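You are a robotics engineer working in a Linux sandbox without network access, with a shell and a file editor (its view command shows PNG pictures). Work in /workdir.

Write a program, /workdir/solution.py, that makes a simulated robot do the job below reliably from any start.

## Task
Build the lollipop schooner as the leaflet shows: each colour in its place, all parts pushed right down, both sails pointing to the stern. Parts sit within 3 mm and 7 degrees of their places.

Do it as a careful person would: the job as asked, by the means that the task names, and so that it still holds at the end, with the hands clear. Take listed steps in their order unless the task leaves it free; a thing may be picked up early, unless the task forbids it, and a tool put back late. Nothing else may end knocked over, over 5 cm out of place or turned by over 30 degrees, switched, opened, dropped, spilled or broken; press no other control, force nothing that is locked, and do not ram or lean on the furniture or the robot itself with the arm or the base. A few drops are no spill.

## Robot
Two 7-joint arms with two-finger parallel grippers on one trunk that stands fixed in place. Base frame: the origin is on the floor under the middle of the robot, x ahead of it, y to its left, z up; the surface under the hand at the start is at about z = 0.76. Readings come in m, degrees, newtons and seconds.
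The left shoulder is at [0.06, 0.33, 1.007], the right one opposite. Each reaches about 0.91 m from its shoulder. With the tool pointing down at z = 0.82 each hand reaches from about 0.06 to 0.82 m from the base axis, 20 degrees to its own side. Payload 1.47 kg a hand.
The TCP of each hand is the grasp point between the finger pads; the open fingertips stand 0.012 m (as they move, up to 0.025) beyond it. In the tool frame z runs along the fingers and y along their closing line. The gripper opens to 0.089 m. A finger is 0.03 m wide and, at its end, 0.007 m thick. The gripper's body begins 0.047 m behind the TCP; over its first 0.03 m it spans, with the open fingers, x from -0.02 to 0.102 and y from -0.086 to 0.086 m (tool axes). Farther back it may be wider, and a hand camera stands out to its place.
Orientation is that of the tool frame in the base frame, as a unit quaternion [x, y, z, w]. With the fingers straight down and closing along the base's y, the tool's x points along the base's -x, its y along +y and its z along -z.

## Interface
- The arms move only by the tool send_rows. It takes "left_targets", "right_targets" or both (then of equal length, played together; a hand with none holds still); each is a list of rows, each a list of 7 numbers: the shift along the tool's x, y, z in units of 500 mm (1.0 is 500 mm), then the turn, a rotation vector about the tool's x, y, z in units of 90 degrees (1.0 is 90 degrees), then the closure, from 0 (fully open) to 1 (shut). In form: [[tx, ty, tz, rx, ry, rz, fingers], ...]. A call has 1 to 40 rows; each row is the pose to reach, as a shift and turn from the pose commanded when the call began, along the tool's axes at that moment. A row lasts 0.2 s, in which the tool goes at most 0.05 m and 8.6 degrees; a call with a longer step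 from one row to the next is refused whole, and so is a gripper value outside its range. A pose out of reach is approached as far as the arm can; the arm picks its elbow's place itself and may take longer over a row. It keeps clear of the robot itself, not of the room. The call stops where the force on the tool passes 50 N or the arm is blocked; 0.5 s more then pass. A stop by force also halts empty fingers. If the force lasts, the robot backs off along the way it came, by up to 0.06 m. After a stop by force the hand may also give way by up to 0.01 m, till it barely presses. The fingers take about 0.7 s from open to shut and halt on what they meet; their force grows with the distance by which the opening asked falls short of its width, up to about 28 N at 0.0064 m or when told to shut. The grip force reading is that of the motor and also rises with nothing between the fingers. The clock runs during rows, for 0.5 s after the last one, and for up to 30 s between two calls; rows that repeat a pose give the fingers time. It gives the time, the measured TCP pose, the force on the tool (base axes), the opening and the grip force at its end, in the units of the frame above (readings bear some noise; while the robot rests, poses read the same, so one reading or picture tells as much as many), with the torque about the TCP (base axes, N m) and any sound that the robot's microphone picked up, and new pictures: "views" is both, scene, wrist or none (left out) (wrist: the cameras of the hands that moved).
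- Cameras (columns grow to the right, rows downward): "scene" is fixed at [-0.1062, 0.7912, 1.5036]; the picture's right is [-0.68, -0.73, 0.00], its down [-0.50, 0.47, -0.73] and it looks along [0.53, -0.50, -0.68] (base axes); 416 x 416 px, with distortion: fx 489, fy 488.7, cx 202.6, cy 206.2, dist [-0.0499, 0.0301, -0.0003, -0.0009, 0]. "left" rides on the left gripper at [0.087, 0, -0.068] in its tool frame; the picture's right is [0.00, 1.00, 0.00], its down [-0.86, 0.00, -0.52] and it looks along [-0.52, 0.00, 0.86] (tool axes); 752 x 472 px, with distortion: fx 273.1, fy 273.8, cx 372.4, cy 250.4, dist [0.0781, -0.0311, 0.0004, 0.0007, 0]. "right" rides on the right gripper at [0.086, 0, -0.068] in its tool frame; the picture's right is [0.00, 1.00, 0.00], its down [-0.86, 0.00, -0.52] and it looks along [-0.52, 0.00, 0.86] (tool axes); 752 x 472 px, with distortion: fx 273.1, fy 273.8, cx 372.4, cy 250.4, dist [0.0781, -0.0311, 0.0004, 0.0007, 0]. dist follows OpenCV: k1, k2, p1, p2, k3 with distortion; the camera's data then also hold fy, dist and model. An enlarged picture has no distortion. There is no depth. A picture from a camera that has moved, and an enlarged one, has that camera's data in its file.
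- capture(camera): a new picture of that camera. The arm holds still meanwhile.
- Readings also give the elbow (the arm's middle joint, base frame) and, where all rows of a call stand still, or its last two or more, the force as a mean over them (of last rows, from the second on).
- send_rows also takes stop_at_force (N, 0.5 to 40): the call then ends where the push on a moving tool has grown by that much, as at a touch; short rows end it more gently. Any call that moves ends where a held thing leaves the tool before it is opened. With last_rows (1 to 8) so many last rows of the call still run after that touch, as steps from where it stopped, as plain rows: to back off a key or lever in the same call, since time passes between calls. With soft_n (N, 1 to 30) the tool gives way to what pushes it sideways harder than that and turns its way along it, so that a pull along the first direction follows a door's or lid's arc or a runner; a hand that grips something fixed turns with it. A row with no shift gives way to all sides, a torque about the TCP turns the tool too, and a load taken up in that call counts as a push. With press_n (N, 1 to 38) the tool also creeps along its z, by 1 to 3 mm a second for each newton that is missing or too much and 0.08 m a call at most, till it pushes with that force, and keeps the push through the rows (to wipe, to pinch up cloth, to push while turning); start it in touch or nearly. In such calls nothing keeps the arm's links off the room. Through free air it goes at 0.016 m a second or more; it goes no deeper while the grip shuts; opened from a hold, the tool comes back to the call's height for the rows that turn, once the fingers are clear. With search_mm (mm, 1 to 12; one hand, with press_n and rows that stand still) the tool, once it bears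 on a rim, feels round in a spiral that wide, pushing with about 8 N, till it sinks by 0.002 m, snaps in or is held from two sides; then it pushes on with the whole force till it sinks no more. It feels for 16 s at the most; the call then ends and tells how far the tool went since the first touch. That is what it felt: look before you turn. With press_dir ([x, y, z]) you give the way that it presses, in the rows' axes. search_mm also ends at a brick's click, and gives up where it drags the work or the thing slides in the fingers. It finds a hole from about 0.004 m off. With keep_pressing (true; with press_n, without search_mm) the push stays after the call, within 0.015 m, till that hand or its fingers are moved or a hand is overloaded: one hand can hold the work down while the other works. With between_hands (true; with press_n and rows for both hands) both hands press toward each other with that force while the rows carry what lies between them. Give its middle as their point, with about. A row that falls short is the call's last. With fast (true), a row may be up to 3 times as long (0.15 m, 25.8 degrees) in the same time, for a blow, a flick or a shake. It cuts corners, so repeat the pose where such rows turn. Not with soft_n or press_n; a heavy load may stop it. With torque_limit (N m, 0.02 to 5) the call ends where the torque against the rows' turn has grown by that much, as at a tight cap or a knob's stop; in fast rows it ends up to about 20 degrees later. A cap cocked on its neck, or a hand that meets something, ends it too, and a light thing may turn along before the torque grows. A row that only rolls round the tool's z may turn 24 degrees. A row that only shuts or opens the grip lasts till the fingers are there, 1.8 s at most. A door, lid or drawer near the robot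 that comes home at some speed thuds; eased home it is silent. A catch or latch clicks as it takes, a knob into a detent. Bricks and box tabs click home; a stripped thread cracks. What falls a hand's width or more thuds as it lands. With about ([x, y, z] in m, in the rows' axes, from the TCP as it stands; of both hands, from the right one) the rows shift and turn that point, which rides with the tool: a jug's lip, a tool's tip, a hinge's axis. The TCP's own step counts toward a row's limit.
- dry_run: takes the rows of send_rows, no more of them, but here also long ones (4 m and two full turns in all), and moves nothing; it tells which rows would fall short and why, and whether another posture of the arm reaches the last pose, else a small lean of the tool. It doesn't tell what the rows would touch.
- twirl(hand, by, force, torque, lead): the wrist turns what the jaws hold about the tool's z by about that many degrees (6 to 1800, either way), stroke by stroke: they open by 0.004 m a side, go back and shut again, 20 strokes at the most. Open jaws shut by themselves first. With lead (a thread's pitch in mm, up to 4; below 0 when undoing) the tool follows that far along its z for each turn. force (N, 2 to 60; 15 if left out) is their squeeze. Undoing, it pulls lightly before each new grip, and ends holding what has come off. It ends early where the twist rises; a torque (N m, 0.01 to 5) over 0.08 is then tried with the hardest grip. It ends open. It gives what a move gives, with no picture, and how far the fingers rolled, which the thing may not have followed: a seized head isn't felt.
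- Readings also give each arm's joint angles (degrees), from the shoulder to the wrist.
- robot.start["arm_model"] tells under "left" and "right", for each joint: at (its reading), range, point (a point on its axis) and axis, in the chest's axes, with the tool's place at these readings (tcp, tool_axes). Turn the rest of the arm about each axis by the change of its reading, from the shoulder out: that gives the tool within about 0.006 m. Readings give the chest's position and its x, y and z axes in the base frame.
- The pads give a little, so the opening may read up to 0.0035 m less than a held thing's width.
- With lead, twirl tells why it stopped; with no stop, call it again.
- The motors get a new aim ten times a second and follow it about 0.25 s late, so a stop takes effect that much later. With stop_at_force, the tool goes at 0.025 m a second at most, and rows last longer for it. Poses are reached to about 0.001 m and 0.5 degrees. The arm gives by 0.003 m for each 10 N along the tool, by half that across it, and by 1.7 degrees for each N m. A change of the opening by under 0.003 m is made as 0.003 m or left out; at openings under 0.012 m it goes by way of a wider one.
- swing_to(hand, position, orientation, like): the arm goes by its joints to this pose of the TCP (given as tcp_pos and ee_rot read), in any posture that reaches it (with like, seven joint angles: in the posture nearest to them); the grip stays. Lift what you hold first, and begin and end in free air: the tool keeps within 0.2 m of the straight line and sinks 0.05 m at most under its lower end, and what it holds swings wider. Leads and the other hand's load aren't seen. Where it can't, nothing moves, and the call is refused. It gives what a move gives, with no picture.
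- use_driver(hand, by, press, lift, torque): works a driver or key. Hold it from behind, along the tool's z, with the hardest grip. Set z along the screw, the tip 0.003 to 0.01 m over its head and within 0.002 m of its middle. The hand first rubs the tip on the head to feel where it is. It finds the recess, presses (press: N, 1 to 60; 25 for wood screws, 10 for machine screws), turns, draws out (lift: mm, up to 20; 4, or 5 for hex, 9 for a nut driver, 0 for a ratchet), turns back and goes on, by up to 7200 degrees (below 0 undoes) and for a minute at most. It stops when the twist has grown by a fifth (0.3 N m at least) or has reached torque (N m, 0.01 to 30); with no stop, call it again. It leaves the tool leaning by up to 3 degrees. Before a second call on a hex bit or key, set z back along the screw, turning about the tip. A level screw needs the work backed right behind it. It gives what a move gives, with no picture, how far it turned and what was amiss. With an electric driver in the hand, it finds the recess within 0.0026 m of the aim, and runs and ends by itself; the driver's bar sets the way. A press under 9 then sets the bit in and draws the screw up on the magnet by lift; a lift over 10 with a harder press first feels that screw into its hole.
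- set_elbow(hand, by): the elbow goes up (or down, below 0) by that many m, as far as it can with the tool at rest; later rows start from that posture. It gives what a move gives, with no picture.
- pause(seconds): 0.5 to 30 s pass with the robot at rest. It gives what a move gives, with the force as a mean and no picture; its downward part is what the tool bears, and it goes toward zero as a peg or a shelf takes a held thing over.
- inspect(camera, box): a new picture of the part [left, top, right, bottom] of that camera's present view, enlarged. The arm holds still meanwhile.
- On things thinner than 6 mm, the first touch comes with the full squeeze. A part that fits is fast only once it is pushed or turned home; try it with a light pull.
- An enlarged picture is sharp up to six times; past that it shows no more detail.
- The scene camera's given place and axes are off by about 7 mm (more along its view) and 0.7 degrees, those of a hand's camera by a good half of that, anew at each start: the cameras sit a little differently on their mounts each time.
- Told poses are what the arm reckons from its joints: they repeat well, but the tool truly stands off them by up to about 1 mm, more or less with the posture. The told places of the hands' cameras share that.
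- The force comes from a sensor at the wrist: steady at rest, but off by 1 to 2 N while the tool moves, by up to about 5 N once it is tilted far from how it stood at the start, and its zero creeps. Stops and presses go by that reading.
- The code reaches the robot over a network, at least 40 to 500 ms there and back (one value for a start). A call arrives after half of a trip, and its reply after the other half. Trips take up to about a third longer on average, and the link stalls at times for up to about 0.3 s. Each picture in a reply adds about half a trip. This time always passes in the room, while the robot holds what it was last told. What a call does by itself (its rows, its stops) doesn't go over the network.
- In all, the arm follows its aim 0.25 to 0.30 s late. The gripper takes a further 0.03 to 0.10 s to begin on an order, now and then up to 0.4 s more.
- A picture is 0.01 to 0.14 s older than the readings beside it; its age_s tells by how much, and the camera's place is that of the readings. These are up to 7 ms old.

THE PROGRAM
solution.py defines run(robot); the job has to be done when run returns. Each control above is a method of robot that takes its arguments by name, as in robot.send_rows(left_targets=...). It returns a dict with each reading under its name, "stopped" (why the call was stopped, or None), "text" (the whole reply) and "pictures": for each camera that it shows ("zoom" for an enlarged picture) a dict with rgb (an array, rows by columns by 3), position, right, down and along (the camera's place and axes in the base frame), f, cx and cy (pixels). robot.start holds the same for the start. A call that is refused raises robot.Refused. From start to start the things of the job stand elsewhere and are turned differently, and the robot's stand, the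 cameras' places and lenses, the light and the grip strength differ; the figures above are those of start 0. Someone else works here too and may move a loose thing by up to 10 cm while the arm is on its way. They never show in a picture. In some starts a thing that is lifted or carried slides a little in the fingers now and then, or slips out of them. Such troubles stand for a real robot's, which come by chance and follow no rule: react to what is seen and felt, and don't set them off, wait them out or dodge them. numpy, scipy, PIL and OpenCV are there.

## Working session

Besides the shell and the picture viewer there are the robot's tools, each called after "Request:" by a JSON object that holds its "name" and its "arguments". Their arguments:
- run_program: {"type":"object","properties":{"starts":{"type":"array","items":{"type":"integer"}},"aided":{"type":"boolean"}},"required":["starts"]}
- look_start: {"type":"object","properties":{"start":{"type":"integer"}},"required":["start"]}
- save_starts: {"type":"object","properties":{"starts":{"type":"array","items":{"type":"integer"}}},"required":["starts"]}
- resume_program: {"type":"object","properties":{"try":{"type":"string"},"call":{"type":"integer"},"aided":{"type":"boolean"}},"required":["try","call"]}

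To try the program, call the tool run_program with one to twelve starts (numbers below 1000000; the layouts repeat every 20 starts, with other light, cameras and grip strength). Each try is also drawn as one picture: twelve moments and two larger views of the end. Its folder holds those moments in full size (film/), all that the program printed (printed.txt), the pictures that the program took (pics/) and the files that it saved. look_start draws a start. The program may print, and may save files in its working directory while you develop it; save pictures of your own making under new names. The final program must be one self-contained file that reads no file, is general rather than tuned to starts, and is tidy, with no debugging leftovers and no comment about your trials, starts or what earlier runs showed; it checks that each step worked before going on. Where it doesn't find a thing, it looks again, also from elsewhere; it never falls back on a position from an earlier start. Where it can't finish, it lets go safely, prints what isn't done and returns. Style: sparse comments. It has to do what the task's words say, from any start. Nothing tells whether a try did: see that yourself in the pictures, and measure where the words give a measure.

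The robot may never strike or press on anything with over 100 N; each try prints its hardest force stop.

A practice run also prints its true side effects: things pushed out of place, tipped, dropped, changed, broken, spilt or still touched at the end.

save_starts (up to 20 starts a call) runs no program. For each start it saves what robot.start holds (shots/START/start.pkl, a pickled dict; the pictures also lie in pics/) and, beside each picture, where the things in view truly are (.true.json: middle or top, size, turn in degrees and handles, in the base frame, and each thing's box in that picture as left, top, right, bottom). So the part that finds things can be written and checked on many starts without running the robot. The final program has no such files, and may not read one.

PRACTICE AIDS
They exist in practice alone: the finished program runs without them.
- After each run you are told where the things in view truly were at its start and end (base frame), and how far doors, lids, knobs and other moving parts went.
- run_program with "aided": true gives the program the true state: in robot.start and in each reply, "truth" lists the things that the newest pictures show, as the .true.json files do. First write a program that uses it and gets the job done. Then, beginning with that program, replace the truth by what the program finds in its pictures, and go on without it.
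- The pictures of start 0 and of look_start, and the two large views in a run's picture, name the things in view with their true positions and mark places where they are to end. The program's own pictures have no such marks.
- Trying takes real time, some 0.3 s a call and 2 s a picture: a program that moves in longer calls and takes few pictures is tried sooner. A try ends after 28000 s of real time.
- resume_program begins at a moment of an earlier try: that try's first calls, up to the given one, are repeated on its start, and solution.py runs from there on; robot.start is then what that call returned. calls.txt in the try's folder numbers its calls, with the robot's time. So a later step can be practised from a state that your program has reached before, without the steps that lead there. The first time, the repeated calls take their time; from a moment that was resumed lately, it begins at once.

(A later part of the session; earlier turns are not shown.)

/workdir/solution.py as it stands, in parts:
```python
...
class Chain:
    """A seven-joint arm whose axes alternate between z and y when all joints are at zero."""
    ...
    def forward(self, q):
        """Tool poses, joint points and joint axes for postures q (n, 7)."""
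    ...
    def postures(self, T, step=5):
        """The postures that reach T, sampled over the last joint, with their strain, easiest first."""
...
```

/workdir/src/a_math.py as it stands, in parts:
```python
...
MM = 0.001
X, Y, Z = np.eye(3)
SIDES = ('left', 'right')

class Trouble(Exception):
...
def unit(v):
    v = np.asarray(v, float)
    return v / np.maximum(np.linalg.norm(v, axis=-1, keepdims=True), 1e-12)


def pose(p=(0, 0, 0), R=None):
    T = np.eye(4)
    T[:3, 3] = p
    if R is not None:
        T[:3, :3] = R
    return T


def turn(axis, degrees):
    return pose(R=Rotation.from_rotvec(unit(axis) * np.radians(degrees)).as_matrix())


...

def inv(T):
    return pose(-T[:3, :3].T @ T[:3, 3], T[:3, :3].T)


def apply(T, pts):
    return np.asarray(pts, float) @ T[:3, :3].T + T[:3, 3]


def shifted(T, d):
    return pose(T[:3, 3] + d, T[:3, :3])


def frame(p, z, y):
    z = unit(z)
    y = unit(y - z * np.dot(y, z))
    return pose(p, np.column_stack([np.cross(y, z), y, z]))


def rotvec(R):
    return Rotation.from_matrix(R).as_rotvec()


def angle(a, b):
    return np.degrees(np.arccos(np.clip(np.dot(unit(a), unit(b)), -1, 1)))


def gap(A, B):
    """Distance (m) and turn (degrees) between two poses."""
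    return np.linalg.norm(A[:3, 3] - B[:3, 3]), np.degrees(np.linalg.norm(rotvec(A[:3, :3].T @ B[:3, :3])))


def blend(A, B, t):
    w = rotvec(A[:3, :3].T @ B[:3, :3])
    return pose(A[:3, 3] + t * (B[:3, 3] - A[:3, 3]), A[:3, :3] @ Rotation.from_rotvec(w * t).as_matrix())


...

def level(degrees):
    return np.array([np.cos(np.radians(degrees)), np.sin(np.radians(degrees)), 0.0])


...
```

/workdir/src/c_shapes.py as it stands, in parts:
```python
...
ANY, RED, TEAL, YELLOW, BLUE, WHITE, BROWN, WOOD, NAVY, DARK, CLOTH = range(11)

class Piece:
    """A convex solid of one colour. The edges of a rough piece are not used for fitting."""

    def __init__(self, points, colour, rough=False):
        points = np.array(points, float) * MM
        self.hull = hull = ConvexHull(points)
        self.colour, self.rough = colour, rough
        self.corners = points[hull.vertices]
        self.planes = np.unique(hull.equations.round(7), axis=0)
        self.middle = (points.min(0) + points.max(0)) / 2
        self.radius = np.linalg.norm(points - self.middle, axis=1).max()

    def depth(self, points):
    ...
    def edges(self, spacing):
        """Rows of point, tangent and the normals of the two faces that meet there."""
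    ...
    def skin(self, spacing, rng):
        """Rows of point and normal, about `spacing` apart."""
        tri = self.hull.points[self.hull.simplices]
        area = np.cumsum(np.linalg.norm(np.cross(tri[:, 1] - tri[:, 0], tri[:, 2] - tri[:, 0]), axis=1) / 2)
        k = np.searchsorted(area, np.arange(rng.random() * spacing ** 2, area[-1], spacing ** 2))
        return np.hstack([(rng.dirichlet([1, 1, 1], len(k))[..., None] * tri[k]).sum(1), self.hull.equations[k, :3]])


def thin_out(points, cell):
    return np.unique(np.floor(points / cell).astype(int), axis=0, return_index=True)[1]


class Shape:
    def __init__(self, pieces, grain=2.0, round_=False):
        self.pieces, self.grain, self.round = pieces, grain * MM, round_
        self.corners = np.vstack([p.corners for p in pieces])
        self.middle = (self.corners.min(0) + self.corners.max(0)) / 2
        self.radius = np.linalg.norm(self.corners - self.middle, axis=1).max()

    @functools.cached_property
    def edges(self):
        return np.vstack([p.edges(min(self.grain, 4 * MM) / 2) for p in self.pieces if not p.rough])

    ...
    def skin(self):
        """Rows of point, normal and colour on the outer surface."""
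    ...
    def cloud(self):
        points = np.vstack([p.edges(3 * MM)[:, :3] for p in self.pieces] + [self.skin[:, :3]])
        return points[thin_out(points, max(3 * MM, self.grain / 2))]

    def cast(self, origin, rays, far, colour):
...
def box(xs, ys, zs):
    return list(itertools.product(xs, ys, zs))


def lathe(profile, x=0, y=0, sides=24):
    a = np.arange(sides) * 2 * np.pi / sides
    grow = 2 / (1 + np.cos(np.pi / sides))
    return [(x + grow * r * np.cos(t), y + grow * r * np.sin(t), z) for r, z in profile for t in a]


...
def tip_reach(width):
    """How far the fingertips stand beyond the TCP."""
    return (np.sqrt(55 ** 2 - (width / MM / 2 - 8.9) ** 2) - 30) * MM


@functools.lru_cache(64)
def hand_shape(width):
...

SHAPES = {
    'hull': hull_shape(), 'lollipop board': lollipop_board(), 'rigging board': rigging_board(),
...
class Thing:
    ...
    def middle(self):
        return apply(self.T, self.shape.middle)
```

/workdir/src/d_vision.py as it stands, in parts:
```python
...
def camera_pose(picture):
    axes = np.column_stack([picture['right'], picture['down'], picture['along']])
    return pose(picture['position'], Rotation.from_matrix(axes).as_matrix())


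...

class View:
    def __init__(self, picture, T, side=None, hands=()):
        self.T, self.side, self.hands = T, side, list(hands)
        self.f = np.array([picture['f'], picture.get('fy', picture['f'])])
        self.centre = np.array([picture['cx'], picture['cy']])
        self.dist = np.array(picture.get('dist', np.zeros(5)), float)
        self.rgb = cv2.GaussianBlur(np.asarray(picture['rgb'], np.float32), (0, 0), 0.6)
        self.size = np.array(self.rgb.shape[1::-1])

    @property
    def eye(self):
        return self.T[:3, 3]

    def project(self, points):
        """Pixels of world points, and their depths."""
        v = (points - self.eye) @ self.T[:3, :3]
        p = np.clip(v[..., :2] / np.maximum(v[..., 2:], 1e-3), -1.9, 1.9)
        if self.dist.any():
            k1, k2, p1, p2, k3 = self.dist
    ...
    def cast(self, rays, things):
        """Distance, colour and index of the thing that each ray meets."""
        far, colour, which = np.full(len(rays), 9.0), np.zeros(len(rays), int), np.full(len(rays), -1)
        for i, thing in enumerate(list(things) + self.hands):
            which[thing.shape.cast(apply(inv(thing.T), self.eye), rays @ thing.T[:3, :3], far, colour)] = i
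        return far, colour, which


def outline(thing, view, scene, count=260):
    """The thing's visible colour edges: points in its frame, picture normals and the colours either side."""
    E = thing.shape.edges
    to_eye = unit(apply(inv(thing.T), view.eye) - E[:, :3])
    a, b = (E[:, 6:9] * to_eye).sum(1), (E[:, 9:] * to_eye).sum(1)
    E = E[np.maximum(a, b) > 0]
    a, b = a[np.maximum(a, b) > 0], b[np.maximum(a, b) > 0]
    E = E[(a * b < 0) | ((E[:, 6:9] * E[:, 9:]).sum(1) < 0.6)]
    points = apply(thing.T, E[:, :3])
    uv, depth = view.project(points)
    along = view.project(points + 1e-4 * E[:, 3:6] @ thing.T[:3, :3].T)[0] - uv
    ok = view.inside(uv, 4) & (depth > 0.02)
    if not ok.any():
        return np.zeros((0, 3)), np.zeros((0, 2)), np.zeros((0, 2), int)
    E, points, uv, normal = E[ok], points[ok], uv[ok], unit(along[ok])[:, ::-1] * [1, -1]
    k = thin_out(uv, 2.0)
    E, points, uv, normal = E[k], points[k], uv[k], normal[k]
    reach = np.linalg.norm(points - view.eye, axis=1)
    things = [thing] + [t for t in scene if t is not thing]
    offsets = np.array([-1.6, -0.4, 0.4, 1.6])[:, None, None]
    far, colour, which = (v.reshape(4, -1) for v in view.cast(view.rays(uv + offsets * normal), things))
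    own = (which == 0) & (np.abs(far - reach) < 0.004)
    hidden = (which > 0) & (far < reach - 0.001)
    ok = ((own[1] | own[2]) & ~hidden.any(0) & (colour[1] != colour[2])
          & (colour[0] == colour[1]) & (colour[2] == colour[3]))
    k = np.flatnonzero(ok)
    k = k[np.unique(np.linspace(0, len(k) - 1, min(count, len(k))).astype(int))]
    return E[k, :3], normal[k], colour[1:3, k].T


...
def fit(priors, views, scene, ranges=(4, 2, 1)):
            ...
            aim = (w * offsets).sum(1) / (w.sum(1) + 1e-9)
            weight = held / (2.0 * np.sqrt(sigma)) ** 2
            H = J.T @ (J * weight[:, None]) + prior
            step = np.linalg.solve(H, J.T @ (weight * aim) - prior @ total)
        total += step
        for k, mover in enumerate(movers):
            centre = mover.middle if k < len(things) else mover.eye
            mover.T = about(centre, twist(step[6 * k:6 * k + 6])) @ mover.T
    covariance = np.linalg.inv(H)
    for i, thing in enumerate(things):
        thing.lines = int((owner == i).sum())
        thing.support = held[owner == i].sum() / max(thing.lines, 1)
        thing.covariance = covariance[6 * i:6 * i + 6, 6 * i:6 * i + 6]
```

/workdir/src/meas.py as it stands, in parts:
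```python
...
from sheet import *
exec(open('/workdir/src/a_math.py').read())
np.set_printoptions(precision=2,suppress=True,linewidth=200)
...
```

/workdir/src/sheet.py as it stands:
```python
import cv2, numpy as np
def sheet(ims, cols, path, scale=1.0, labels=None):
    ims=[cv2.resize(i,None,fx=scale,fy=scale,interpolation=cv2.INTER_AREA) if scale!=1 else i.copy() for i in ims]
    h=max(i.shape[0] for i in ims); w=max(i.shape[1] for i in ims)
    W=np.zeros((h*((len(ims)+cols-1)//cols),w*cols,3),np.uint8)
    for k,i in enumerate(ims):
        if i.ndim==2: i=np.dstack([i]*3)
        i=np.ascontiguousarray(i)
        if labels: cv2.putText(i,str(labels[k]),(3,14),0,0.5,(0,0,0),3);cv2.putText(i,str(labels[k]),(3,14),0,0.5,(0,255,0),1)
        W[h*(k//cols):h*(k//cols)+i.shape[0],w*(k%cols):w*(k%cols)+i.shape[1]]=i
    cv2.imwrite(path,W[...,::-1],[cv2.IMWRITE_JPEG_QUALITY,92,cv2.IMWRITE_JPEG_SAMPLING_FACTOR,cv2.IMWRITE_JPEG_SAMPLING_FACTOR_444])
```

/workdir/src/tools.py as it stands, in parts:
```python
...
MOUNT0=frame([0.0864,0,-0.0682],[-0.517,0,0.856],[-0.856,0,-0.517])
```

View /workdir/v/a.jpg

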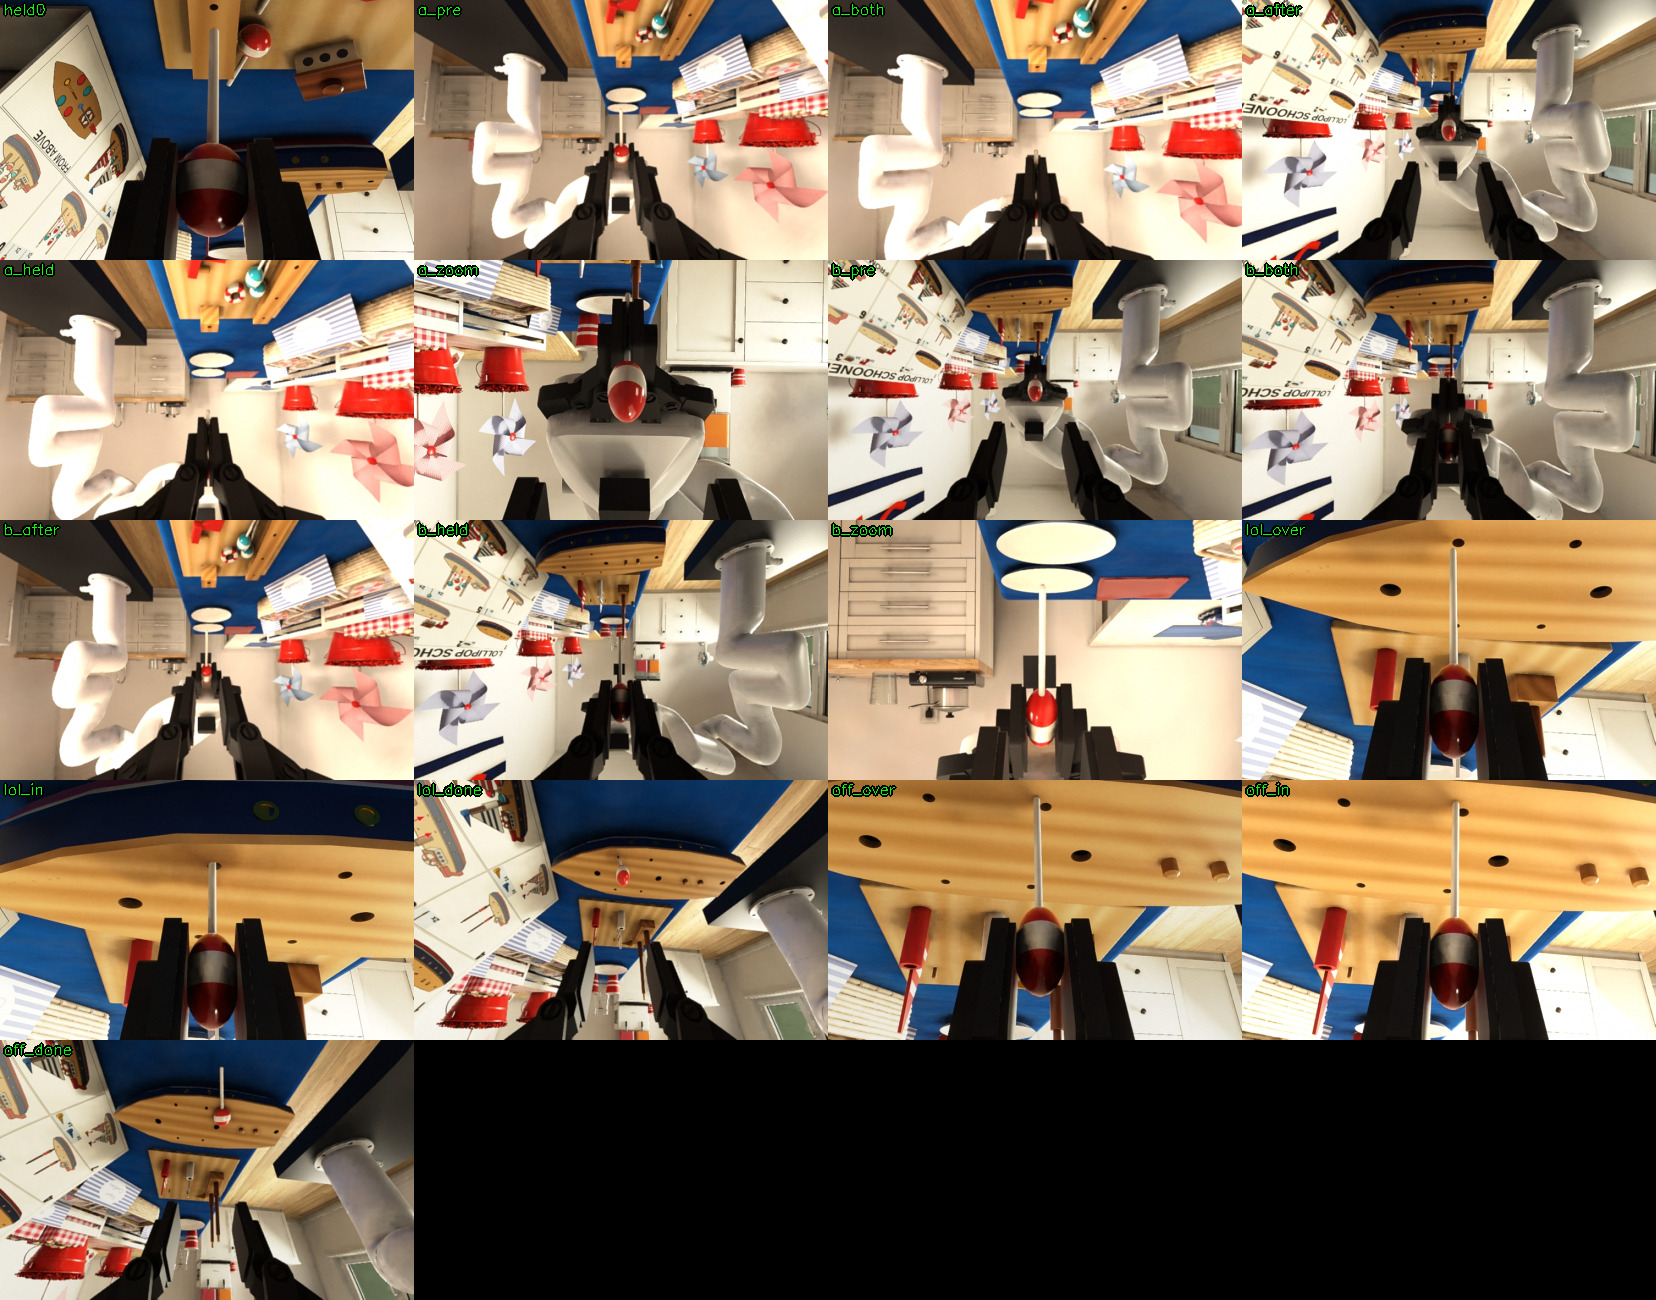

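```bash
cd /workdir
python3 - <<'EOF'
import pickle,glob,numpy as np,json
P=[];B={}
for n in range(40):
    S=pickle.load(open(f'shots/{n}/start.pkl','rb'))
    P.append(np.r_[S['left_tcp_pos'],S['right_tcp_pos'],S['left_elbow'][2],S['chest position']])
    if n<20: print(n,np.round(P[-1],2),np.round(S['left_ee_rot'],1),np.round(S['right_ee_rot'],1),np.round(S['arm_model']['left']['point'][0],2))
print([k for k in S if k not in('pictures',)])
EOF
```

```text
0 [ 0.36  0.53  1.09  0.46  0.01  1.05  1.3  -0.    0.    1.01] [0. 1. 0. 0.] [ 0.  1. -0.  0.] [0.06 0.33 0.  ]
1 [ 0.37  0.38  1.09  0.46 -0.02  1.05  1.27  0.   -0.    1.01] [0. 1. 0. 0.] [0. 1. 0. 0.] [0.06 0.33 0.  ]
2 [0.45 0.44 1.03 0.39 0.05 1.08 1.3  0.   0.   1.01] [0. 1. 0. 0.] [0. 1. 0. 0.] [0.06 0.33 0.  ]
3 [ 0.4   0.5   1.07  0.46  0.    1.11  1.3  -0.    0.    1.01] [0. 1. 0. 0.] [0. 1. 0. 0.] [0.06 0.33 0.  ]
4 [ 0.36  0.39  1.09  0.39  0.04  1.1   1.27 -0.    0.    1.01] [ 0.  1.  0. -0.] [0. 1. 0. 0.] [0.06 0.33 0.  ]
5 [ 0.46  0.28  1.05  0.36 -0.14  1.12  1.29  0.   -0.    1.01] [0. 1. 0. 0.] [0. 1. 0. 0.] [0.06 0.33 0.  ]
6 [ 0.44  0.25  1.03  0.38 -0.07  1.12  1.29 -0.    0.    1.01] [0. 1. 0. 0.] [-0.  1.  0.  0.] [0.06 0.33 0.  ]
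7 [ 0.37  0.28  1.07  0.39 -0.05  1.12  1.27  0.   -0.    1.01] [0. 1. 0. 0.] [0. 1. 0. 0.] [0.06 0.33 0.  ]
8 [ 0.33  0.63  1.11  0.43 -0.18  1.05  1.3   0.   -0.    1.01] [0. 1. 0. 0.] [0. 1. 0. 0.] [0.06 0.33 0.  ]
9 [ 0.29  0.66  1.04  0.38 -0.09  1.09  1.3  -0.   -0.    1.01] [0. 1. 0. 0.] [0. 1. 0. 0.] [0.06 0.33 0.  ]
10 [ 0.36  0.54  1.13  0.39  0.04  1.08  1.29 -0.    0.    1.01] [0. 1. 0. 0.] [-0.  1.  0.  0.] [0.06 0.33 0.  ]
11 [ 0.33  0.22  1.13  0.39 -0.04  1.08  1.26 -0.   -0.    1.01] [ 0.  1. -0.  0.] [-0.  1. -0.  0.] [0.06 0.33 0.  ]
12 [ 0.46  0.33  1.05  0.38 -0.1   1.1   1.26  0.    0.    1.01] [0. 1. 0. 0.] [-0.  1.  0.  0.] [0.06 0.33 0.  ]
13 [0.39 0.44 1.05 0.46 0.01 1.1  1.29 0.   0.   1.01] [0. 1. 0. 0.] [0. 1. 0. 0.] [0.06 0.33 0.  ]
14 [ 0.35  0.54  1.11  0.39  0.01  1.12  1.3  -0.   -0.    1.01] [0. 1. 0. 0.] [0. 1. 0. 0.] [0.06 0.33 0.  ]
15 [ 0.38  0.26  1.09  0.46 -0.02  1.09  1.23  0.    0.    1.01] [ 0.  1. -0.  0.] [0. 1. 0. 0.] [0.06 0.33 0.  ]
16 [ 0.34  0.19  1.11  0.44 -0.14  1.02  1.27 -0.   -0.    1.01] [ 0.  1. -0. -0.] [0. 1. 0. 0.] [0.06 0.33 0.  ]
17 [ 0.36  0.29  1.1   0.44 -0.13  1.02  1.21  0.    0.    1.01] [-0.  1.  0.  0.] [-0.  1.  0.  0.] [0.06 0.33 0.  ]
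18 [ 0.37  0.28  1.13  0.45 -0.1   1.02  1.22  0.    0.    1.01] [-0.  1.  0.  0.] [0. 1. 0. 0.] [0.06 0.33 0.  ]
19 [0.34 0.31 1.12 0.46 0.01 1.04 1.24 0.   0.   1.01] [ 0.  1. -0.  0.] [0. 1. 0. 0.] [0.06 0.33 0.  ]
['stopped', 'text', 'time', 'left_tcp_pos', 'left_ee_rot', 'left_ft_force', 'left_moment', 'left_gripper_width', 'left_finger_force', 'left_joint angles', 'left_elbow', 'right_tcp_pos', 'right_ee_rot', 'right_ft_force', 'right_moment', 'right_gripper_width', 'right_finger_force', 'right_joint angles', 'right_elbow', 'chest position', 'chest axes', 'arm_model']
```

```bash
cd /workdir; python3 - <<'EOF'
s=open('src/a_math.py').read()
s=s.replace('''def inv(T):
    return pose(-T[:3, :3].T @ T[:3, 3], T[:3, :3].T)
''','''inv, norm = np.linalg.inv, np.linalg.norm
''').replace('''def apply(T, pts):
    return np.asarray(pts, float) @ T[:3, :3].T + T[:3, 3]
''','''def apply(T, points):
    """The points under a pose, or under each of a stack of poses."""
    shift = T[:3, 3] if T.ndim == 2 else T[:, None, :3, 3]
    return np.asarray(points, float) @ T[..., :3, :3].swapaxes(-1, -2) + shift
''')
s=s.replace("inv, norm = np.linalg.inv, np.linalg.norm\n\n\n","").replace("SIDES = ('left', 'right')","inv, norm = np.linalg.inv, np.linalg.norm")
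s=s.replace("np.linalg.norm(","norm(")
s=s.replace('''def frame(p, z, y):''','''def backed(T, distance):
    return shifted(T, -distance * T[:3, 2])


def frame(p, z, y):''')
s=s.replace('''    return np.degrees(np.arccos(np.clip(np.dot(unit(a), unit(b)), -1, 1)))''','''    return np.degrees(np.arccos(np.clip((unit(a) * unit(b)).sum(-1), -1, 1)))''')
s=s.replace('''def level(degrees):
    return np.array([np.cos(np.radians(degrees)), np.sin(np.radians(degrees)), 0.0])''','''def level(degrees, rise=0):
    a, b = np.radians([degrees, rise])
    return np.array([np.cos(a) * np.cos(b), np.sin(a) * np.cos(b), np.sin(b)])''')
open('src/a_math.py','w').write(s)
for f in ('b_kin','c_shapes','d_vision'):
    s=open(f'src/{f}.py').read().replace("np.linalg.norm(","norm(").replace("np.linalg.inv(","inv(")
    open(f'src/{f}.py','w').write(s)

s=open('src/c_shapes.py').read()
s=s.replace('''        self.middle = (points.min(0) + points.max(0)) / 2
        self.radius = norm(points - self.middle, axis=1).max()
''','''        self.middle, self.half, self.radius = bounds(self.corners)
''').replace('''        self.middle = (self.corners.min(0) + self.corners.max(0)) / 2
        self.radius = norm(self.corners - self.middle, axis=1).max()
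''','''        self.middle, self.half, self.radius = bounds(self.corners)
''').replace('''class Piece:''','''def bounds(points):
    middle = (points.min(0) + points.max(0)) / 2
    return middle, points.max(0) - middle, norm(points - middle, axis=1).max()


def outside(points, solid):
    """Distance from the solid's bounding box."""
    excess = np.maximum(np.abs(points - solid.middle) - solid.half, 0)
    return np.sqrt(np.einsum('ij,ij->i', excess, excess))


class Piece:''')
s=s.replace('''        points = np.vstack([p.edges(3 * MM)[:, :3] for p in self.pieces] + [self.skin[:, :3]])
        return points[thin_out(points, max(3 * MM, self.grain / 2))]
''','''        spacing = max(2.5 * MM, self.grain / 3)
        points = np.vstack([self.corners] + [p.edges(spacing)[:, :3] for p in self.pieces])
        return points[thin_out(points, spacing)]

    def distance(self, points, limit):
        """A lower bound, between 0 and `limit`, of each point's distance."""
        flat = points.reshape(-1, 3)
        result = np.full(len(flat), float(limit))
        near = np.flatnonzero(outside(flat, self) < limit)
        flat = flat[near]
        for piece in self.pieces if len(near) else []:
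            d = outside(flat, piece)
            k = np.flatnonzero(d < limit)
            if len(k):
                result[near[k]] = np.minimum(result[near[k]], np.maximum(d[k], piece.depth(flat[k])))
        return result.reshape(points.shape[:-1])
''')
a=s.index('@functools.lru_cache(64)'); b=s.index('SHAPES = {')
s=s[:a]+'''@functools.lru_cache(256)
def hand_shape(width):
    w, tip = width / MM / 2, tip_reach(width) / MM
    rough = [box((-23, 23), (-49, 49), (-46,)) + box((-39, 39), (-53, 53), (-150,)),
             lathe([(44, -150), (54, -180), (50, -250)], sides=8), box((-57, -30), (-19, 19), (-122, -77)),
             box((70, 112), (-17, 17), (-100, -60)), box((30, 40), (-10, 10), (-135, -105)) + box((80, 95), (-10, 10), (-98, -80))]
    pieces = [Piece(points, ANY, True) for points in rough]
    for s in (-1, 1):
        pieces += [Piece(box((-16, 16), (s * (w + 2), s * (w + 7)), (tip - 42, tip)), DARK),
                   Piece(box((-15, 15), (s * w, s * (w + 2)), (tip - 41, tip - 1)), DARK),
                   Piece(box((-9, 9), (s * (w + 7), s * (w + 14)), (tip - 42, tip - 12)), DARK, True),
                   Piece(box((-16, 16), (s * (w + 2), s * (w + 19)), (tip - 40,))
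                         + box((-16, 16), (s * (10 + w / 2), s * (w + 48)), (-50, -72)), DARK, True)]
    return Shape(pieces, 3)


@functools.cache
def ball_shape(radius):
    profile = [(radius / MM * np.cos(t), radius / MM * np.sin(t)) for t in np.radians([-80, -40, 0, 40, 80])]
    return Shape([Piece(lathe(profile, sides=8), ANY, True)], 40)


'''+s[b:]
s=s.replace('''        return apply(self.T, self.shape.middle)''','''        return apply(self.T, self.shape.middle)

    def distance(self, points, limit):
        return self.shape.distance(apply(inv(self.T), points), limit)


def clearance(shape, poses, things, limit=0.02):
    """For each pose of the shape, how near it comes to the things."""
    best, middles = np.full(len(poses), limit), apply(poses, [shape.middle])[:, 0]
    for thing in things:
        k = np.flatnonzero((norm(middles - thing.middle, axis=1) < shape.radius + thing.shape.radius + limit) & (best > 0))
        if len(k):
            D = inv(thing.T) @ poses[k]
            best[k] = np.minimum.reduce([best[k], thing.shape.distance(apply(D, shape.corners), limit).min(1),
                                         shape.distance(apply(inv(D), thing.shape.cloud), limit).min(1)])
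    return best''')
open('src/c_shapes.py','w').write(s)

s=open('src/d_vision.py').read()
a=s.index('class View:'); b=s.index('    @property\n    def eye')
s=s[:a]+'''class Camera:
    def __init__(self, picture, T, hands=()):
        self.T, self.hands = T, list(hands)
        self.f = np.array([picture['f'], picture.get('fy', picture['f'])])
        self.centre = np.array([picture['cx'], picture['cy']])
        self.dist = np.array(picture.get('dist', np.zeros(5)), float)
        self.size = np.array(np.shape(picture['rgb'])[1::-1])

'''+s[b:]
s=s.replace('''def outline(thing''','''class View(Camera):
    def __init__(self, picture, T, hands=(), arm=None):
        super().__init__(picture, T, hands)
        self.arm = arm
        self.rgb = cv2.GaussianBlur(np.asarray(picture['rgb'], np.float32), (0, 0), 0.6)


def outline(thing''')
s=s.replace('''        return far, colour, which

''','''        return far, colour, which

    def sees(self, points, things):
        """The share of the points that are in the picture and not hidden."""
        uv, depth = self.project(points)
        far = self.cast(unit(points - self.eye), things)[0]
        return np.mean(self.inside(uv, 25) & (depth > 0.04) & (far > norm(points - self.eye, axis=1) - 2 * MM))

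''',1)
open('src/d_vision.py','w').write(s)
EOF
cat > src/e_room.py <<'EOF'


# ---------------------------------------------------------------- the room

CELL, CORNER, GRID = 0.004, np.array([0.1, -0.75]), np.array([225, 450])


class Room:
    """The table, the things of the job and the clutter around them."""

    def __init__(self):
        self.table, self.front = 0.76, 0.0
        self.things = []
        self.inside = np.full(GRID, 0.15)

    def ground(self, points):
        """Distance from the table and from the clutter, which is taken to rise steeply from where it begins."""
        cell = np.clip(((points[..., :2] - CORNER) / CELL).astype(int), 0, GRID - 1)
        inside, height = self.inside[cell[..., 0], cell[..., 1]], points[..., 2] - self.table
        slope = np.maximum((height - 0.02 - 2.5 * inside) / 2.7, height - 0.28)
        return np.minimum(np.minimum(height, slope), 0.19 - inside)

    def clearance(self, shape, poses, things, limit=0.02):
        best = np.clip(self.ground(apply(poses, shape.corners)).min(1), 0, limit)
        k = np.flatnonzero(best > 0)
        best[k] = np.minimum(best[k], clearance(shape, poses[k], things, limit))
        return best

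    def find(self, kind):
        return [t for t in self.things if t.kind == kind]
EOF
cat > src/f_arm.py <<'EOF'


# ---------------------------------------------------------------- arms

SPAN = 0.0888
LINK_RADII = np.array([0.085, 0.08, 0.08, 0.09, 0.065, 0.06, 0.06, 0.06, 0.07, 0.055])
MARGIN = 0.012


class Arm:
    def __init__(self, robot, side, room):
        self.robot, self.side, self.room = robot, side, room
        start = robot.start
        self.chain = Chain(start['arm_model'][side], pose(start['chest position'], np.transpose(start['chest axes'])))
        self.other = self.load = self.grip = None
        self.T = np.eye(4)
        self.read(start)
        self.closure = float(np.clip(1 - self.width / SPAN, 0, 1))
        self.lens = start['pictures'][side]
        self.told_mount = self.mount = inv(self.T) @ camera_pose(self.lens)
        self.rng = np.random.default_rng(0)

    def read(self, reply, expected=None):
        told = pose(reply[self.side + '_tcp_pos'], Rotation.from_quat(reply[self.side + '_ee_rot']).as_matrix())
        expected = self.T if expected is None else expected
        shift, degrees = gap(told, expected)
        self.T = expected if shift < 1.5 * MM and degrees < 0.4 else told
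        self.q = np.radians(reply[self.side + '_joint angles'])
        self.width = reply[self.side + '_gripper_width']
        self.force = np.array(reply[self.side + '_ft_force'])
        self.carry()

    def carry(self):
        if self.load:
            self.load.T = self.T @ self.grip

    def hold(self, thing):
        self.load, self.grip = thing, thing and inv(self.T) @ thing.T

    # -------- what is in the way

    def links(self, points, axes):
        """Centres of the balls that cover the arm."""
        shoulder, upper, wrist = points[:, 1], points[:, 2], points[:, 5]
        forearm = [wrist - d * axes[:, 4] for d in (0.32, 0.24, 0.16, 0.08)]
        return np.stack([shoulder, (shoulder + upper) / 2, upper, points[:, 3], *forearm, wrist, points[:, 6]], 1)

    def hand(self, T=None, width=None):
        width = self.width if width is None else width
        return Thing('hand', self.T if T is None else T, hand_shape(round(max(width, 0), 4)))

    def body(self, q=None, width=None):
        T, points, axes = self.chain.forward(self.q if q is None else q)
        balls = [Thing('arm', pose(c), ball_shape(r)) for c, r in zip(self.links(points, axes)[0], LINK_RADII)]
        return balls + [self.hand(None if q is None else T[0], width)]

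    def link_clearance(self, q, things):
        centres = self.links(*self.chain.forward(q)[1:])[:, 2:]
        gaps = [self.room.ground(centres)] + [t.distance(centres, 0.12) for t in things]
        return (np.min(gaps, 0) - LINK_RADII[2:]).min(1)

    def obstacles(self):
        return [t for t in self.room.things if t is not self.load] + self.other.body()

    def clearance(self, q, things):
        T = self.chain.forward(q)[0]
        gaps = [self.room.clearance(self.hand().shape, T, things), self.link_clearance(q, things)]
        if self.load:
            gaps.append(self.room.clearance(self.load.shape, T @ self.grip, things))
        return np.min(gaps, 0)

    def posture(self, T, things, through=(), near=None):
        """A posture at T from which the poses `through` can be reached in straight lines, and its cost."""
        Q, cost = self.chain.postures(T)
        if near is not None:
            cost = cost + ((Q - near) ** 2) @ [0.12, 0.1, 0.12, 0.1, 0.12, 0.1, 0.03]
        order = np.argsort(cost)[:24:2]
        if len(order):
            Q, cost = Q[order], cost[order]
            room = self.link_clearance(Q, things)
            for target in through:
                ends, ok = self.chain.track(np.tile(target, (len(Q), 1, 1)), Q)
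                cost = cost + np.where(ok, np.maximum(0, self.chain.strain(ends) - self.chain.strain(Q)), np.inf)
                room = np.minimum(room, self.link_clearance(ends, things))
            cost = np.where(room > MARGIN + 3 * MM, cost, np.inf)
            if np.isfinite(cost.min()):
                return Q[cost.argmin()], cost.min()
        return None, np.inf

    def passable(self, a, b, things, over_table):
        T = self.chain.forward(np.linspace(a, b, 9))[0]
        if over_table and T[:, 0, 3].min() < min(self.room.front + 0.04, T[0, 0, 3] - 0.01, T[-1, 0, 3] - 0.01):
            return False
        length = norm(np.diff(apply(T, [[0, 0, 0.12], [0.11, 0, -0.08], [0, 0, -0.25]]), axis=0), axis=2).max(1).sum()
        share = np.linspace(0, 1, int(length / 0.015) + 2)
        gaps = self.clearance(a + share[:, None] * (b - a), things)
        need = np.minimum(0.8 * gaps[0] + 0.15 * share * length, 0.8 * gaps[-1] + 0.15 * (1 - share) * length)
        return (gaps >= np.minimum(MARGIN, need)).all()

    def route(self, goal):
        things = self.obstacles()
        ends = np.array([self.q, (self.q + goal) / 2, goal])
        poses = self.chain.forward(ends)[0]
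        for trial in range(50):
            over_table = bool(self.load) and trial < 25
            vias = []
            if trial % 25:
                size = 0.05 + 0.008 * (trial % 25)
                lifts = size * (Z + 0.3 * self.rng.normal(size=(3, 3)))
                lifts[1, :2] += self.rng.uniform(0, 1) * ((poses[0, :2, 3] + poses[2, :2, 3]) / 2 - poses[1, :2, 3])
                vias = self.chain.track(np.array([shifted(T, d) for T, d in zip(poses, lifts)]), ends)[0]
                vias = list(vias[[[1], [0, 2], [0, 1, 2]][trial % 3]])
                if not np.isfinite(self.chain.strain(np.array(vias))).all() or self.clearance(vias, things).min() < MARGIN:
                    continue
            path = [self.q] + vias + [goal]
            if all(self.passable(a, b, things, over_table) for a, b in zip(path, path[1:])):
                return path[1:]
        return None

    # -------- moves

    def rows(self, poses, **options):
        """Sends the poses as rows; returns why the call was stopped, if it was."""
        steps = [inv(self.T) @ T for T in poses]
        rows = [[*(D[:3, 3] / 0.5).tolist(), *(rotvec(D[:3, :3]) * 2 / np.pi).tolist(), self.closure] for D in steps]
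        reply = self.robot.send_rows(**{self.side + '_targets': rows}, **options)
        self.read(reply, poses[-1])
        return reply['stopped']

    def line(self, T, step=0.02, **options):
        shift, degrees = gap(self.T, T)
        count = int(max(shift / step, degrees / 6)) + 1
        poses = [blend(self.T, T, k / count) for k in range(1, count + 1)] + [T]
        for k in range(0, len(poses), 40):
            stopped = self.rows(poses[k:k + 40], **options)
            if stopped:
                return stopped
        return None

    def open(self, width):
        self.closure = float(np.clip(1 - width / SPAN, 0, 1))
        self.rows([self.T])

    def swing(self, q, splits=0):
        """Goes straight through joint space, in pieces that the robot will not take a detour for."""
        poses = self.chain.forward(np.linspace(self.q, q, 15))[0]
        T, track = poses[-1], poses[:, :3, 3]
        plain = (np.abs(q - self.q).max() < (1.0 if self.load else 2.2)
                 and track[:, 2].min() > min(track[0, 2], track[-1, 2]) - 0.035
                 and norm(track - np.linspace(track[0], track[-1], 15), axis=1).max() < 0.15)
        if plain:
            try:
                reply = self.robot.swing_to(hand=self.side, position=T[:3, 3].tolist(), like=np.degrees(q).tolist(),
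                                            orientation=Rotation.from_matrix(T[:3, :3]).as_quat().tolist())
            except self.robot.Refused:
                splits += 1
            else:
                self.read(reply)
                if reply['stopped']:
                    raise Trouble(f'the {self.side} arm was stopped on its way')
                return
        if splits > 3:
            raise Trouble(f'the {self.side} arm found no way')
        self.swing((self.q + q) / 2, splits)
        self.swing(q, splits)

    def travel(self, q):
        path = None
        if self.clearance([q], self.other.body())[0] >= MARGIN:
            path = self.route(q)
        if path is None:
            self.other.park()
            path = self.route(q)
        if path is None:
            raise Trouble(f'no clear way for the {self.side} arm')
        for via in path:
            self.swing(via)

    def park(self):
        sign = np.sign(self.chain.shoulder[1])
        places = [frame([0.36, sign * y, self.room.table + 0.36], -Z, level(a)) for y in (0.62, 0.5) for a in range(0, 360, 60)]
        options = [self.posture(T, self.obstacles(), near=self.q) for T in places]
        for q, cost in sorted((o for o in options if o[0] is not None), key=lambda o: o[1])[:3]:
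            path = self.route(q)
            if path is not None:
                for via in path:
                    self.swing(via)
                return
        raise Trouble(f'the {self.side} arm cannot get out of the way')

    # -------- pictures

    def camera(self, T=None):
        T = self.T if T is None else T
        return Camera(self.lens, T @ self.mount, [self.hand(T)] + self.other.body())

    def picture(self, points=None):
        """The whole view, or the part of it that holds the points."""
        if points is None:
            picture = self.robot.capture(camera=self.side)['pictures'][self.side]
        else:
            camera = self.camera()
            uv = np.clip(camera.project(points)[0], 0, camera.size)
            half = camera.size / 2 * np.clip(((np.ptp(uv, axis=0) + 12) / camera.size).max(), 1 / 6, 1)
            middle = np.clip((uv.min(0) + uv.max(0)) / 2, half, camera.size - half)
            window = np.r_[middle - half, middle + half].astype(int).tolist()
            picture = self.robot.inspect(camera=self.side, box=window)['pictures']['zoom']
        self.T = camera_pose(picture) @ inv(self.told_mount)
        self.carry()
        return View(picture, self.T @ self.mount, [self.hand()] + self.other.body(), self)

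    def look_at(self, points, distances, penalty, hiders=None):
        """Brings the camera to where it sees the points; `penalty` rates directions from them to the camera."""
        target, things = points.mean(0), self.obstacles()
        hiders = self.room.things if hiders is None else hiders

        def hidden(T):
            return 8 * (1 - self.camera(T).sees(points, hiders))

        options = []
        for rise, bearing in itertools.product((20, 32, 45, 58, 72), range(0, 360, 24)):
            way = level(bearing, rise)
            cost = penalty(way)
            for roll, aim in itertools.product(range(0, 360, 45), (-4, 18)) if cost < 6 else []:
                C = frame(target, -way, -Z) @ turn(Z, roll) @ turn(X, -aim)
                for k, distance in enumerate(distances):
                    T = shifted(C, way * distance) @ inv(self.mount)
                    stretch = norm(T[:3, 3] - 0.25 * T[:3, 2] - self.chain.shoulder)
                    lean = (angle(T[:3, 2], -Z) / 60) ** 2
                    if 0.25 < stretch < 0.66 and lean < 2:
                        options.append((cost + 0.4 * k + lean + 2 * norm(T[:3, 3] - self.T[:3, 3]), T))
        options.sort(key=lambda o: o[0])
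        away = self.camera().eye - target
        best, lowest = None, np.inf
        if 0.8 * min(distances) < norm(away) < 1.1 * max(distances):
            lowest = penalty(unit(away)) + hidden(self.T)
        shape = self.hand().shape
        for k in range(0, len(options), 60):
            batch = [o for o in options[k:k + 60] if o[0] < lowest]
            if not batch:
                break
            for (cost, T), room in zip(batch, self.room.clearance(shape, np.array([T for _, T in batch]), things, 0.03)):
                if room > 0.025 and cost < lowest and (cost := cost + hidden(T)) < lowest:
                    q, strain = self.posture(T, things, near=self.q)
                    if cost + 0.5 * strain < lowest:
                        best, lowest = q, cost + 0.5 * strain
            if k >= 240 and lowest < 8:
                break
        if best is not None:
            self.travel(best)
        return lowest
EOF
cat > build.sh <<'EOF'
#!/bin/bash
# build.sh [extra files]: solution.py from src/[a-y]_*.py
cd /workdir; cat src/[a-y]_*.py "$@" > solution.py; python3 -m py_compile solution.py
EOF
chmod +x build.sh
cat > /tmp/t.py <<'EOF'
exec(open('/workdir/src/tools.py').read())
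for n in range(0,40,3):
    S=pickle.load(open(f'shots/{n}/start.pkl','rb'))
    for side in ('left','right'):
        T=pose(S[side+'_tcp_pos'],Rotation.from_quat(S[side+'_ee_rot']).as_matrix())
        M=inv(T)@camera_pose(S['pictures'][side]); D=inv(MOUNT0)@M
        print(D[:3,3]*1000,np.degrees(rotvec(D[:3,:3])),round(S['pictures'][side]['f']),end=' ')
    print()
EOF
python3 /tmp/t.py
```

```text
[-0.4  -0.1   0.17] [-0.05 -0.09 -0.07] 273 [-0.64  0.19 -0.7 ] [ 0.03 -0.07 -0.05] 273 
[ 0.33 -0.57  0.36] [0.07 0.02 0.02] 273 [ 0.2   0.17 -0.48] [ 0.03 -0.01  0.03] 273 
[ 0.   -0.45 -0.04] [-0.03 -0.02 -0.05] 273 [ 0.42 -0.03 -0.77] [ 0.05 -0.07  0.05] 273 
[ 0.14 -0.45 -0.04] [-0.03  0.06 -0.05] 273 [ 0.2   0.05 -0.09] [-0.01  0.09 -0.01] 273 
[ 0.5  -0.24  0.21] [ 0.09 -0.01  0.06] 273 [ 0.37 -0.07 -0.27] [-0.02 -0.05  0.03] 273 
[ 0.06 -0.38  0.18] [-0.12  0.   -0.08] 273 [ 0.2  -0.51 -0.31] [-0.09 -0.06 -0.07] 273 
[ 0.27 -0.22  0.25] [-0.09  0.03 -0.  ] 273 [ 0.4  -0.1  -0.41] [-0.11  0.   -0.04] 273 
[ 0.54 -0.33 -0.16] [-0.06 -0.04 -0.01] 273 [ 0.1  -0.19 -0.46] [-0.12 -0.03 -0.03] 273 
[-0.05 -0.77  0.12] [-0.07  0.07  0.01] 273 [-0.15 -0.22 -0.6 ] [-0.12  0.06 -0.  ] 273 
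[-0.37 -0.41  0.1 ] [ 0.03 -0.11 -0.06] 273 [-0.27 -0.15 -0.91] [ 0.03 -0.06 -0.06] 273 
[-0.3  -0.67 -0.05] [-0.01 -0.01  0.  ] 273 [-0.4   0.16 -0.57] [ 0.08  0.03 -0.01] 273 
[ 0.09 -0.02  0.22] [0.   0.11 0.13] 273 [-0.5   0.38 -0.24] [-0.03  0.1   0.11] 273 
[ 0.3  -0.51 -0.05] [-0.07  0.03 -0.04] 273 [ 0.37 -0.01 -0.68] [-0.04 -0.05 -0.11] 273 
[ 0.14 -0.58 -0.  ] [0.03 0.13 0.05] 273 [ 0.4  -0.33 -0.69] [-0.02  0.1   0.01] 273 
```

```bash
cd /workdir; python3 - <<'EOF'
s=open('src/f_arm.py').read()
s=s.replace("""        expected = self.T if expected is None else expected
        shift, degrees = gap(told, expected)
        self.T = expected if shift < 1.5 * MM and degrees < 0.4 else told
""","""        as_expected = expected is not None and np.less(gap(told, expected), (1.5 * MM, 0.4)).all()
        self.T = expected if as_expected else told
""").replace("        self.T = np.eye(4)\n","").replace("self.read(reply, poses[-1])","self.read(reply, None if reply['stopped'] or 'press_n' in options else poses[-1])")
open('src/f_arm.py','w').write(s)
EOF
cat > src/dev_collect.py <<'EOF'


import pickle, time
LOG=[]
def shot(arm,name,points=None):
    robot=arm.robot; got={}
    class Spy:
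        def __getattr__(s,k):
            def f(**kw):
                r=getattr(robot,k)(**kw); got.update(r); return r
            return f
    arm.robot=Spy(); v=arm.picture(points); arm.robot=robot
    LOG.append(dict(name=name,side=arm.side,pic=list(got['pictures'].values())[0],T=arm.T,mount=arm.told_mount,w=arm.width,q=arm.q,oq=arm.other.q,ow=arm.other.width,truth=got.get('truth')))
    return got.get('truth')
def run(robot):
    t0=time.time()
    room=Room(); L,R=Arm(robot,'left',room),Arm(robot,'right',room); L.other,R.other=R,L
    seen=list(robot.start['truth'])
    for a in (L,R): a.line(shifted(a.T,Z*(room.table+0.38-a.T[2,3])),0.045)
    for a,y in ((L,0.42),(R,-0.08)):
        a.travel(a.posture(frame([0.37,y,room.table+0.42],level(180,-75),Y),a.obstacles(),near=a.q)[0])
    for a in (L,R): seen+=shot(a,'over')
    T={}
    for t in seen:
        if not any(u['name']==t['name'] and norm(np.subtract(u['centre'],t['centre']))<0.005 for u in T.get(t['name'],[])): T.setdefault(t['name'],[]).append(t)
    h=T['boat hull'][0]; hull=Thing('hull',pose(h['centre'][:2]+[0.81])@turn(Z,h['yaw'])@pose([-0.025,0,0])); room.things.append(hull)
    B={}
    for k in ('lollipop board','rigging board'):
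        b=T[k][0]; B[k]=Thing(k,pose(b['centre'][:2]+[0.769])@turn(Z,b['yaw']+90)); room.things.append(B[k])
        room.things.append(Thing('x',B[k].T,Shape([Piece(box((-140,140),(-150,150),(0,100 if k[0]=='l' else 195)),ANY)],30)))
    foot=T['schooner leaflet'][0]['centre'][0]-0.0965
    room.inside=np.minimum((CORNER[0]+CELL*np.arange(GRID[0])-foot)[:,None]*np.ones(GRID[1]),0.3)
    hid=[t for t in room.things if t.kind!='x']
    for a,k in ((R,'lollipop board'),(L,'rigging board')):
        pts=apply(B[k].T,np.array(box((-110,110),(-125,125),(45,)))*MM)
        for i,(bearing,rise) in enumerate([(180,58),(72,58),(288,58),(0,72)]):
            c=a.look_at(pts,(0.29,0.34,0.4),lambda w:(angle(w,level(bearing,rise))/20)**2,hid); shot(a,f'{k[:3]}{i}'); print(k,i,round(c,1),a.T[:3,3].round(2),end='; ')
        pts=apply(hull.T,np.array(box((-124,174),(-50,50),(0,)))*MM)
        for i,(bearing,rise) in enumerate([(240 if a is R else 120,50),(180,72)]):
            c=a.look_at(pts,(0.27,0.33,0.4),lambda w:(angle(w,level(bearing,rise))/20)**2,hid); shot(a,f'hull{i}',pts); print('hull',i,round(c,1),end='; ')
        for w in (0.03,0.07):
            a.open(w); shot(a,f'fing{w}',apply(a.T,np.array(box((-16,16),(-w*500-14,w*500+14),(-15,26)))*MM))
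        if a is R:
            c=np.array(T['schooner leaflet'][0]['centre']); shot(a,'leaf',c+np.array(box((-0.09,0.0),(-0.21,0.07),(-0.12,-0.03))))
            a.park()
    pickle.dump(dict(log=LOG,truth=T,start={k:v for k,v in robot.start.items() if k!='pictures'}),open('log.pkl','wb'))
    print('real',round(time.time()-t0),'cpu',round(time.process_time()))
EOF
./build.sh src/dev_collect.py
```

```text
(no output)
```

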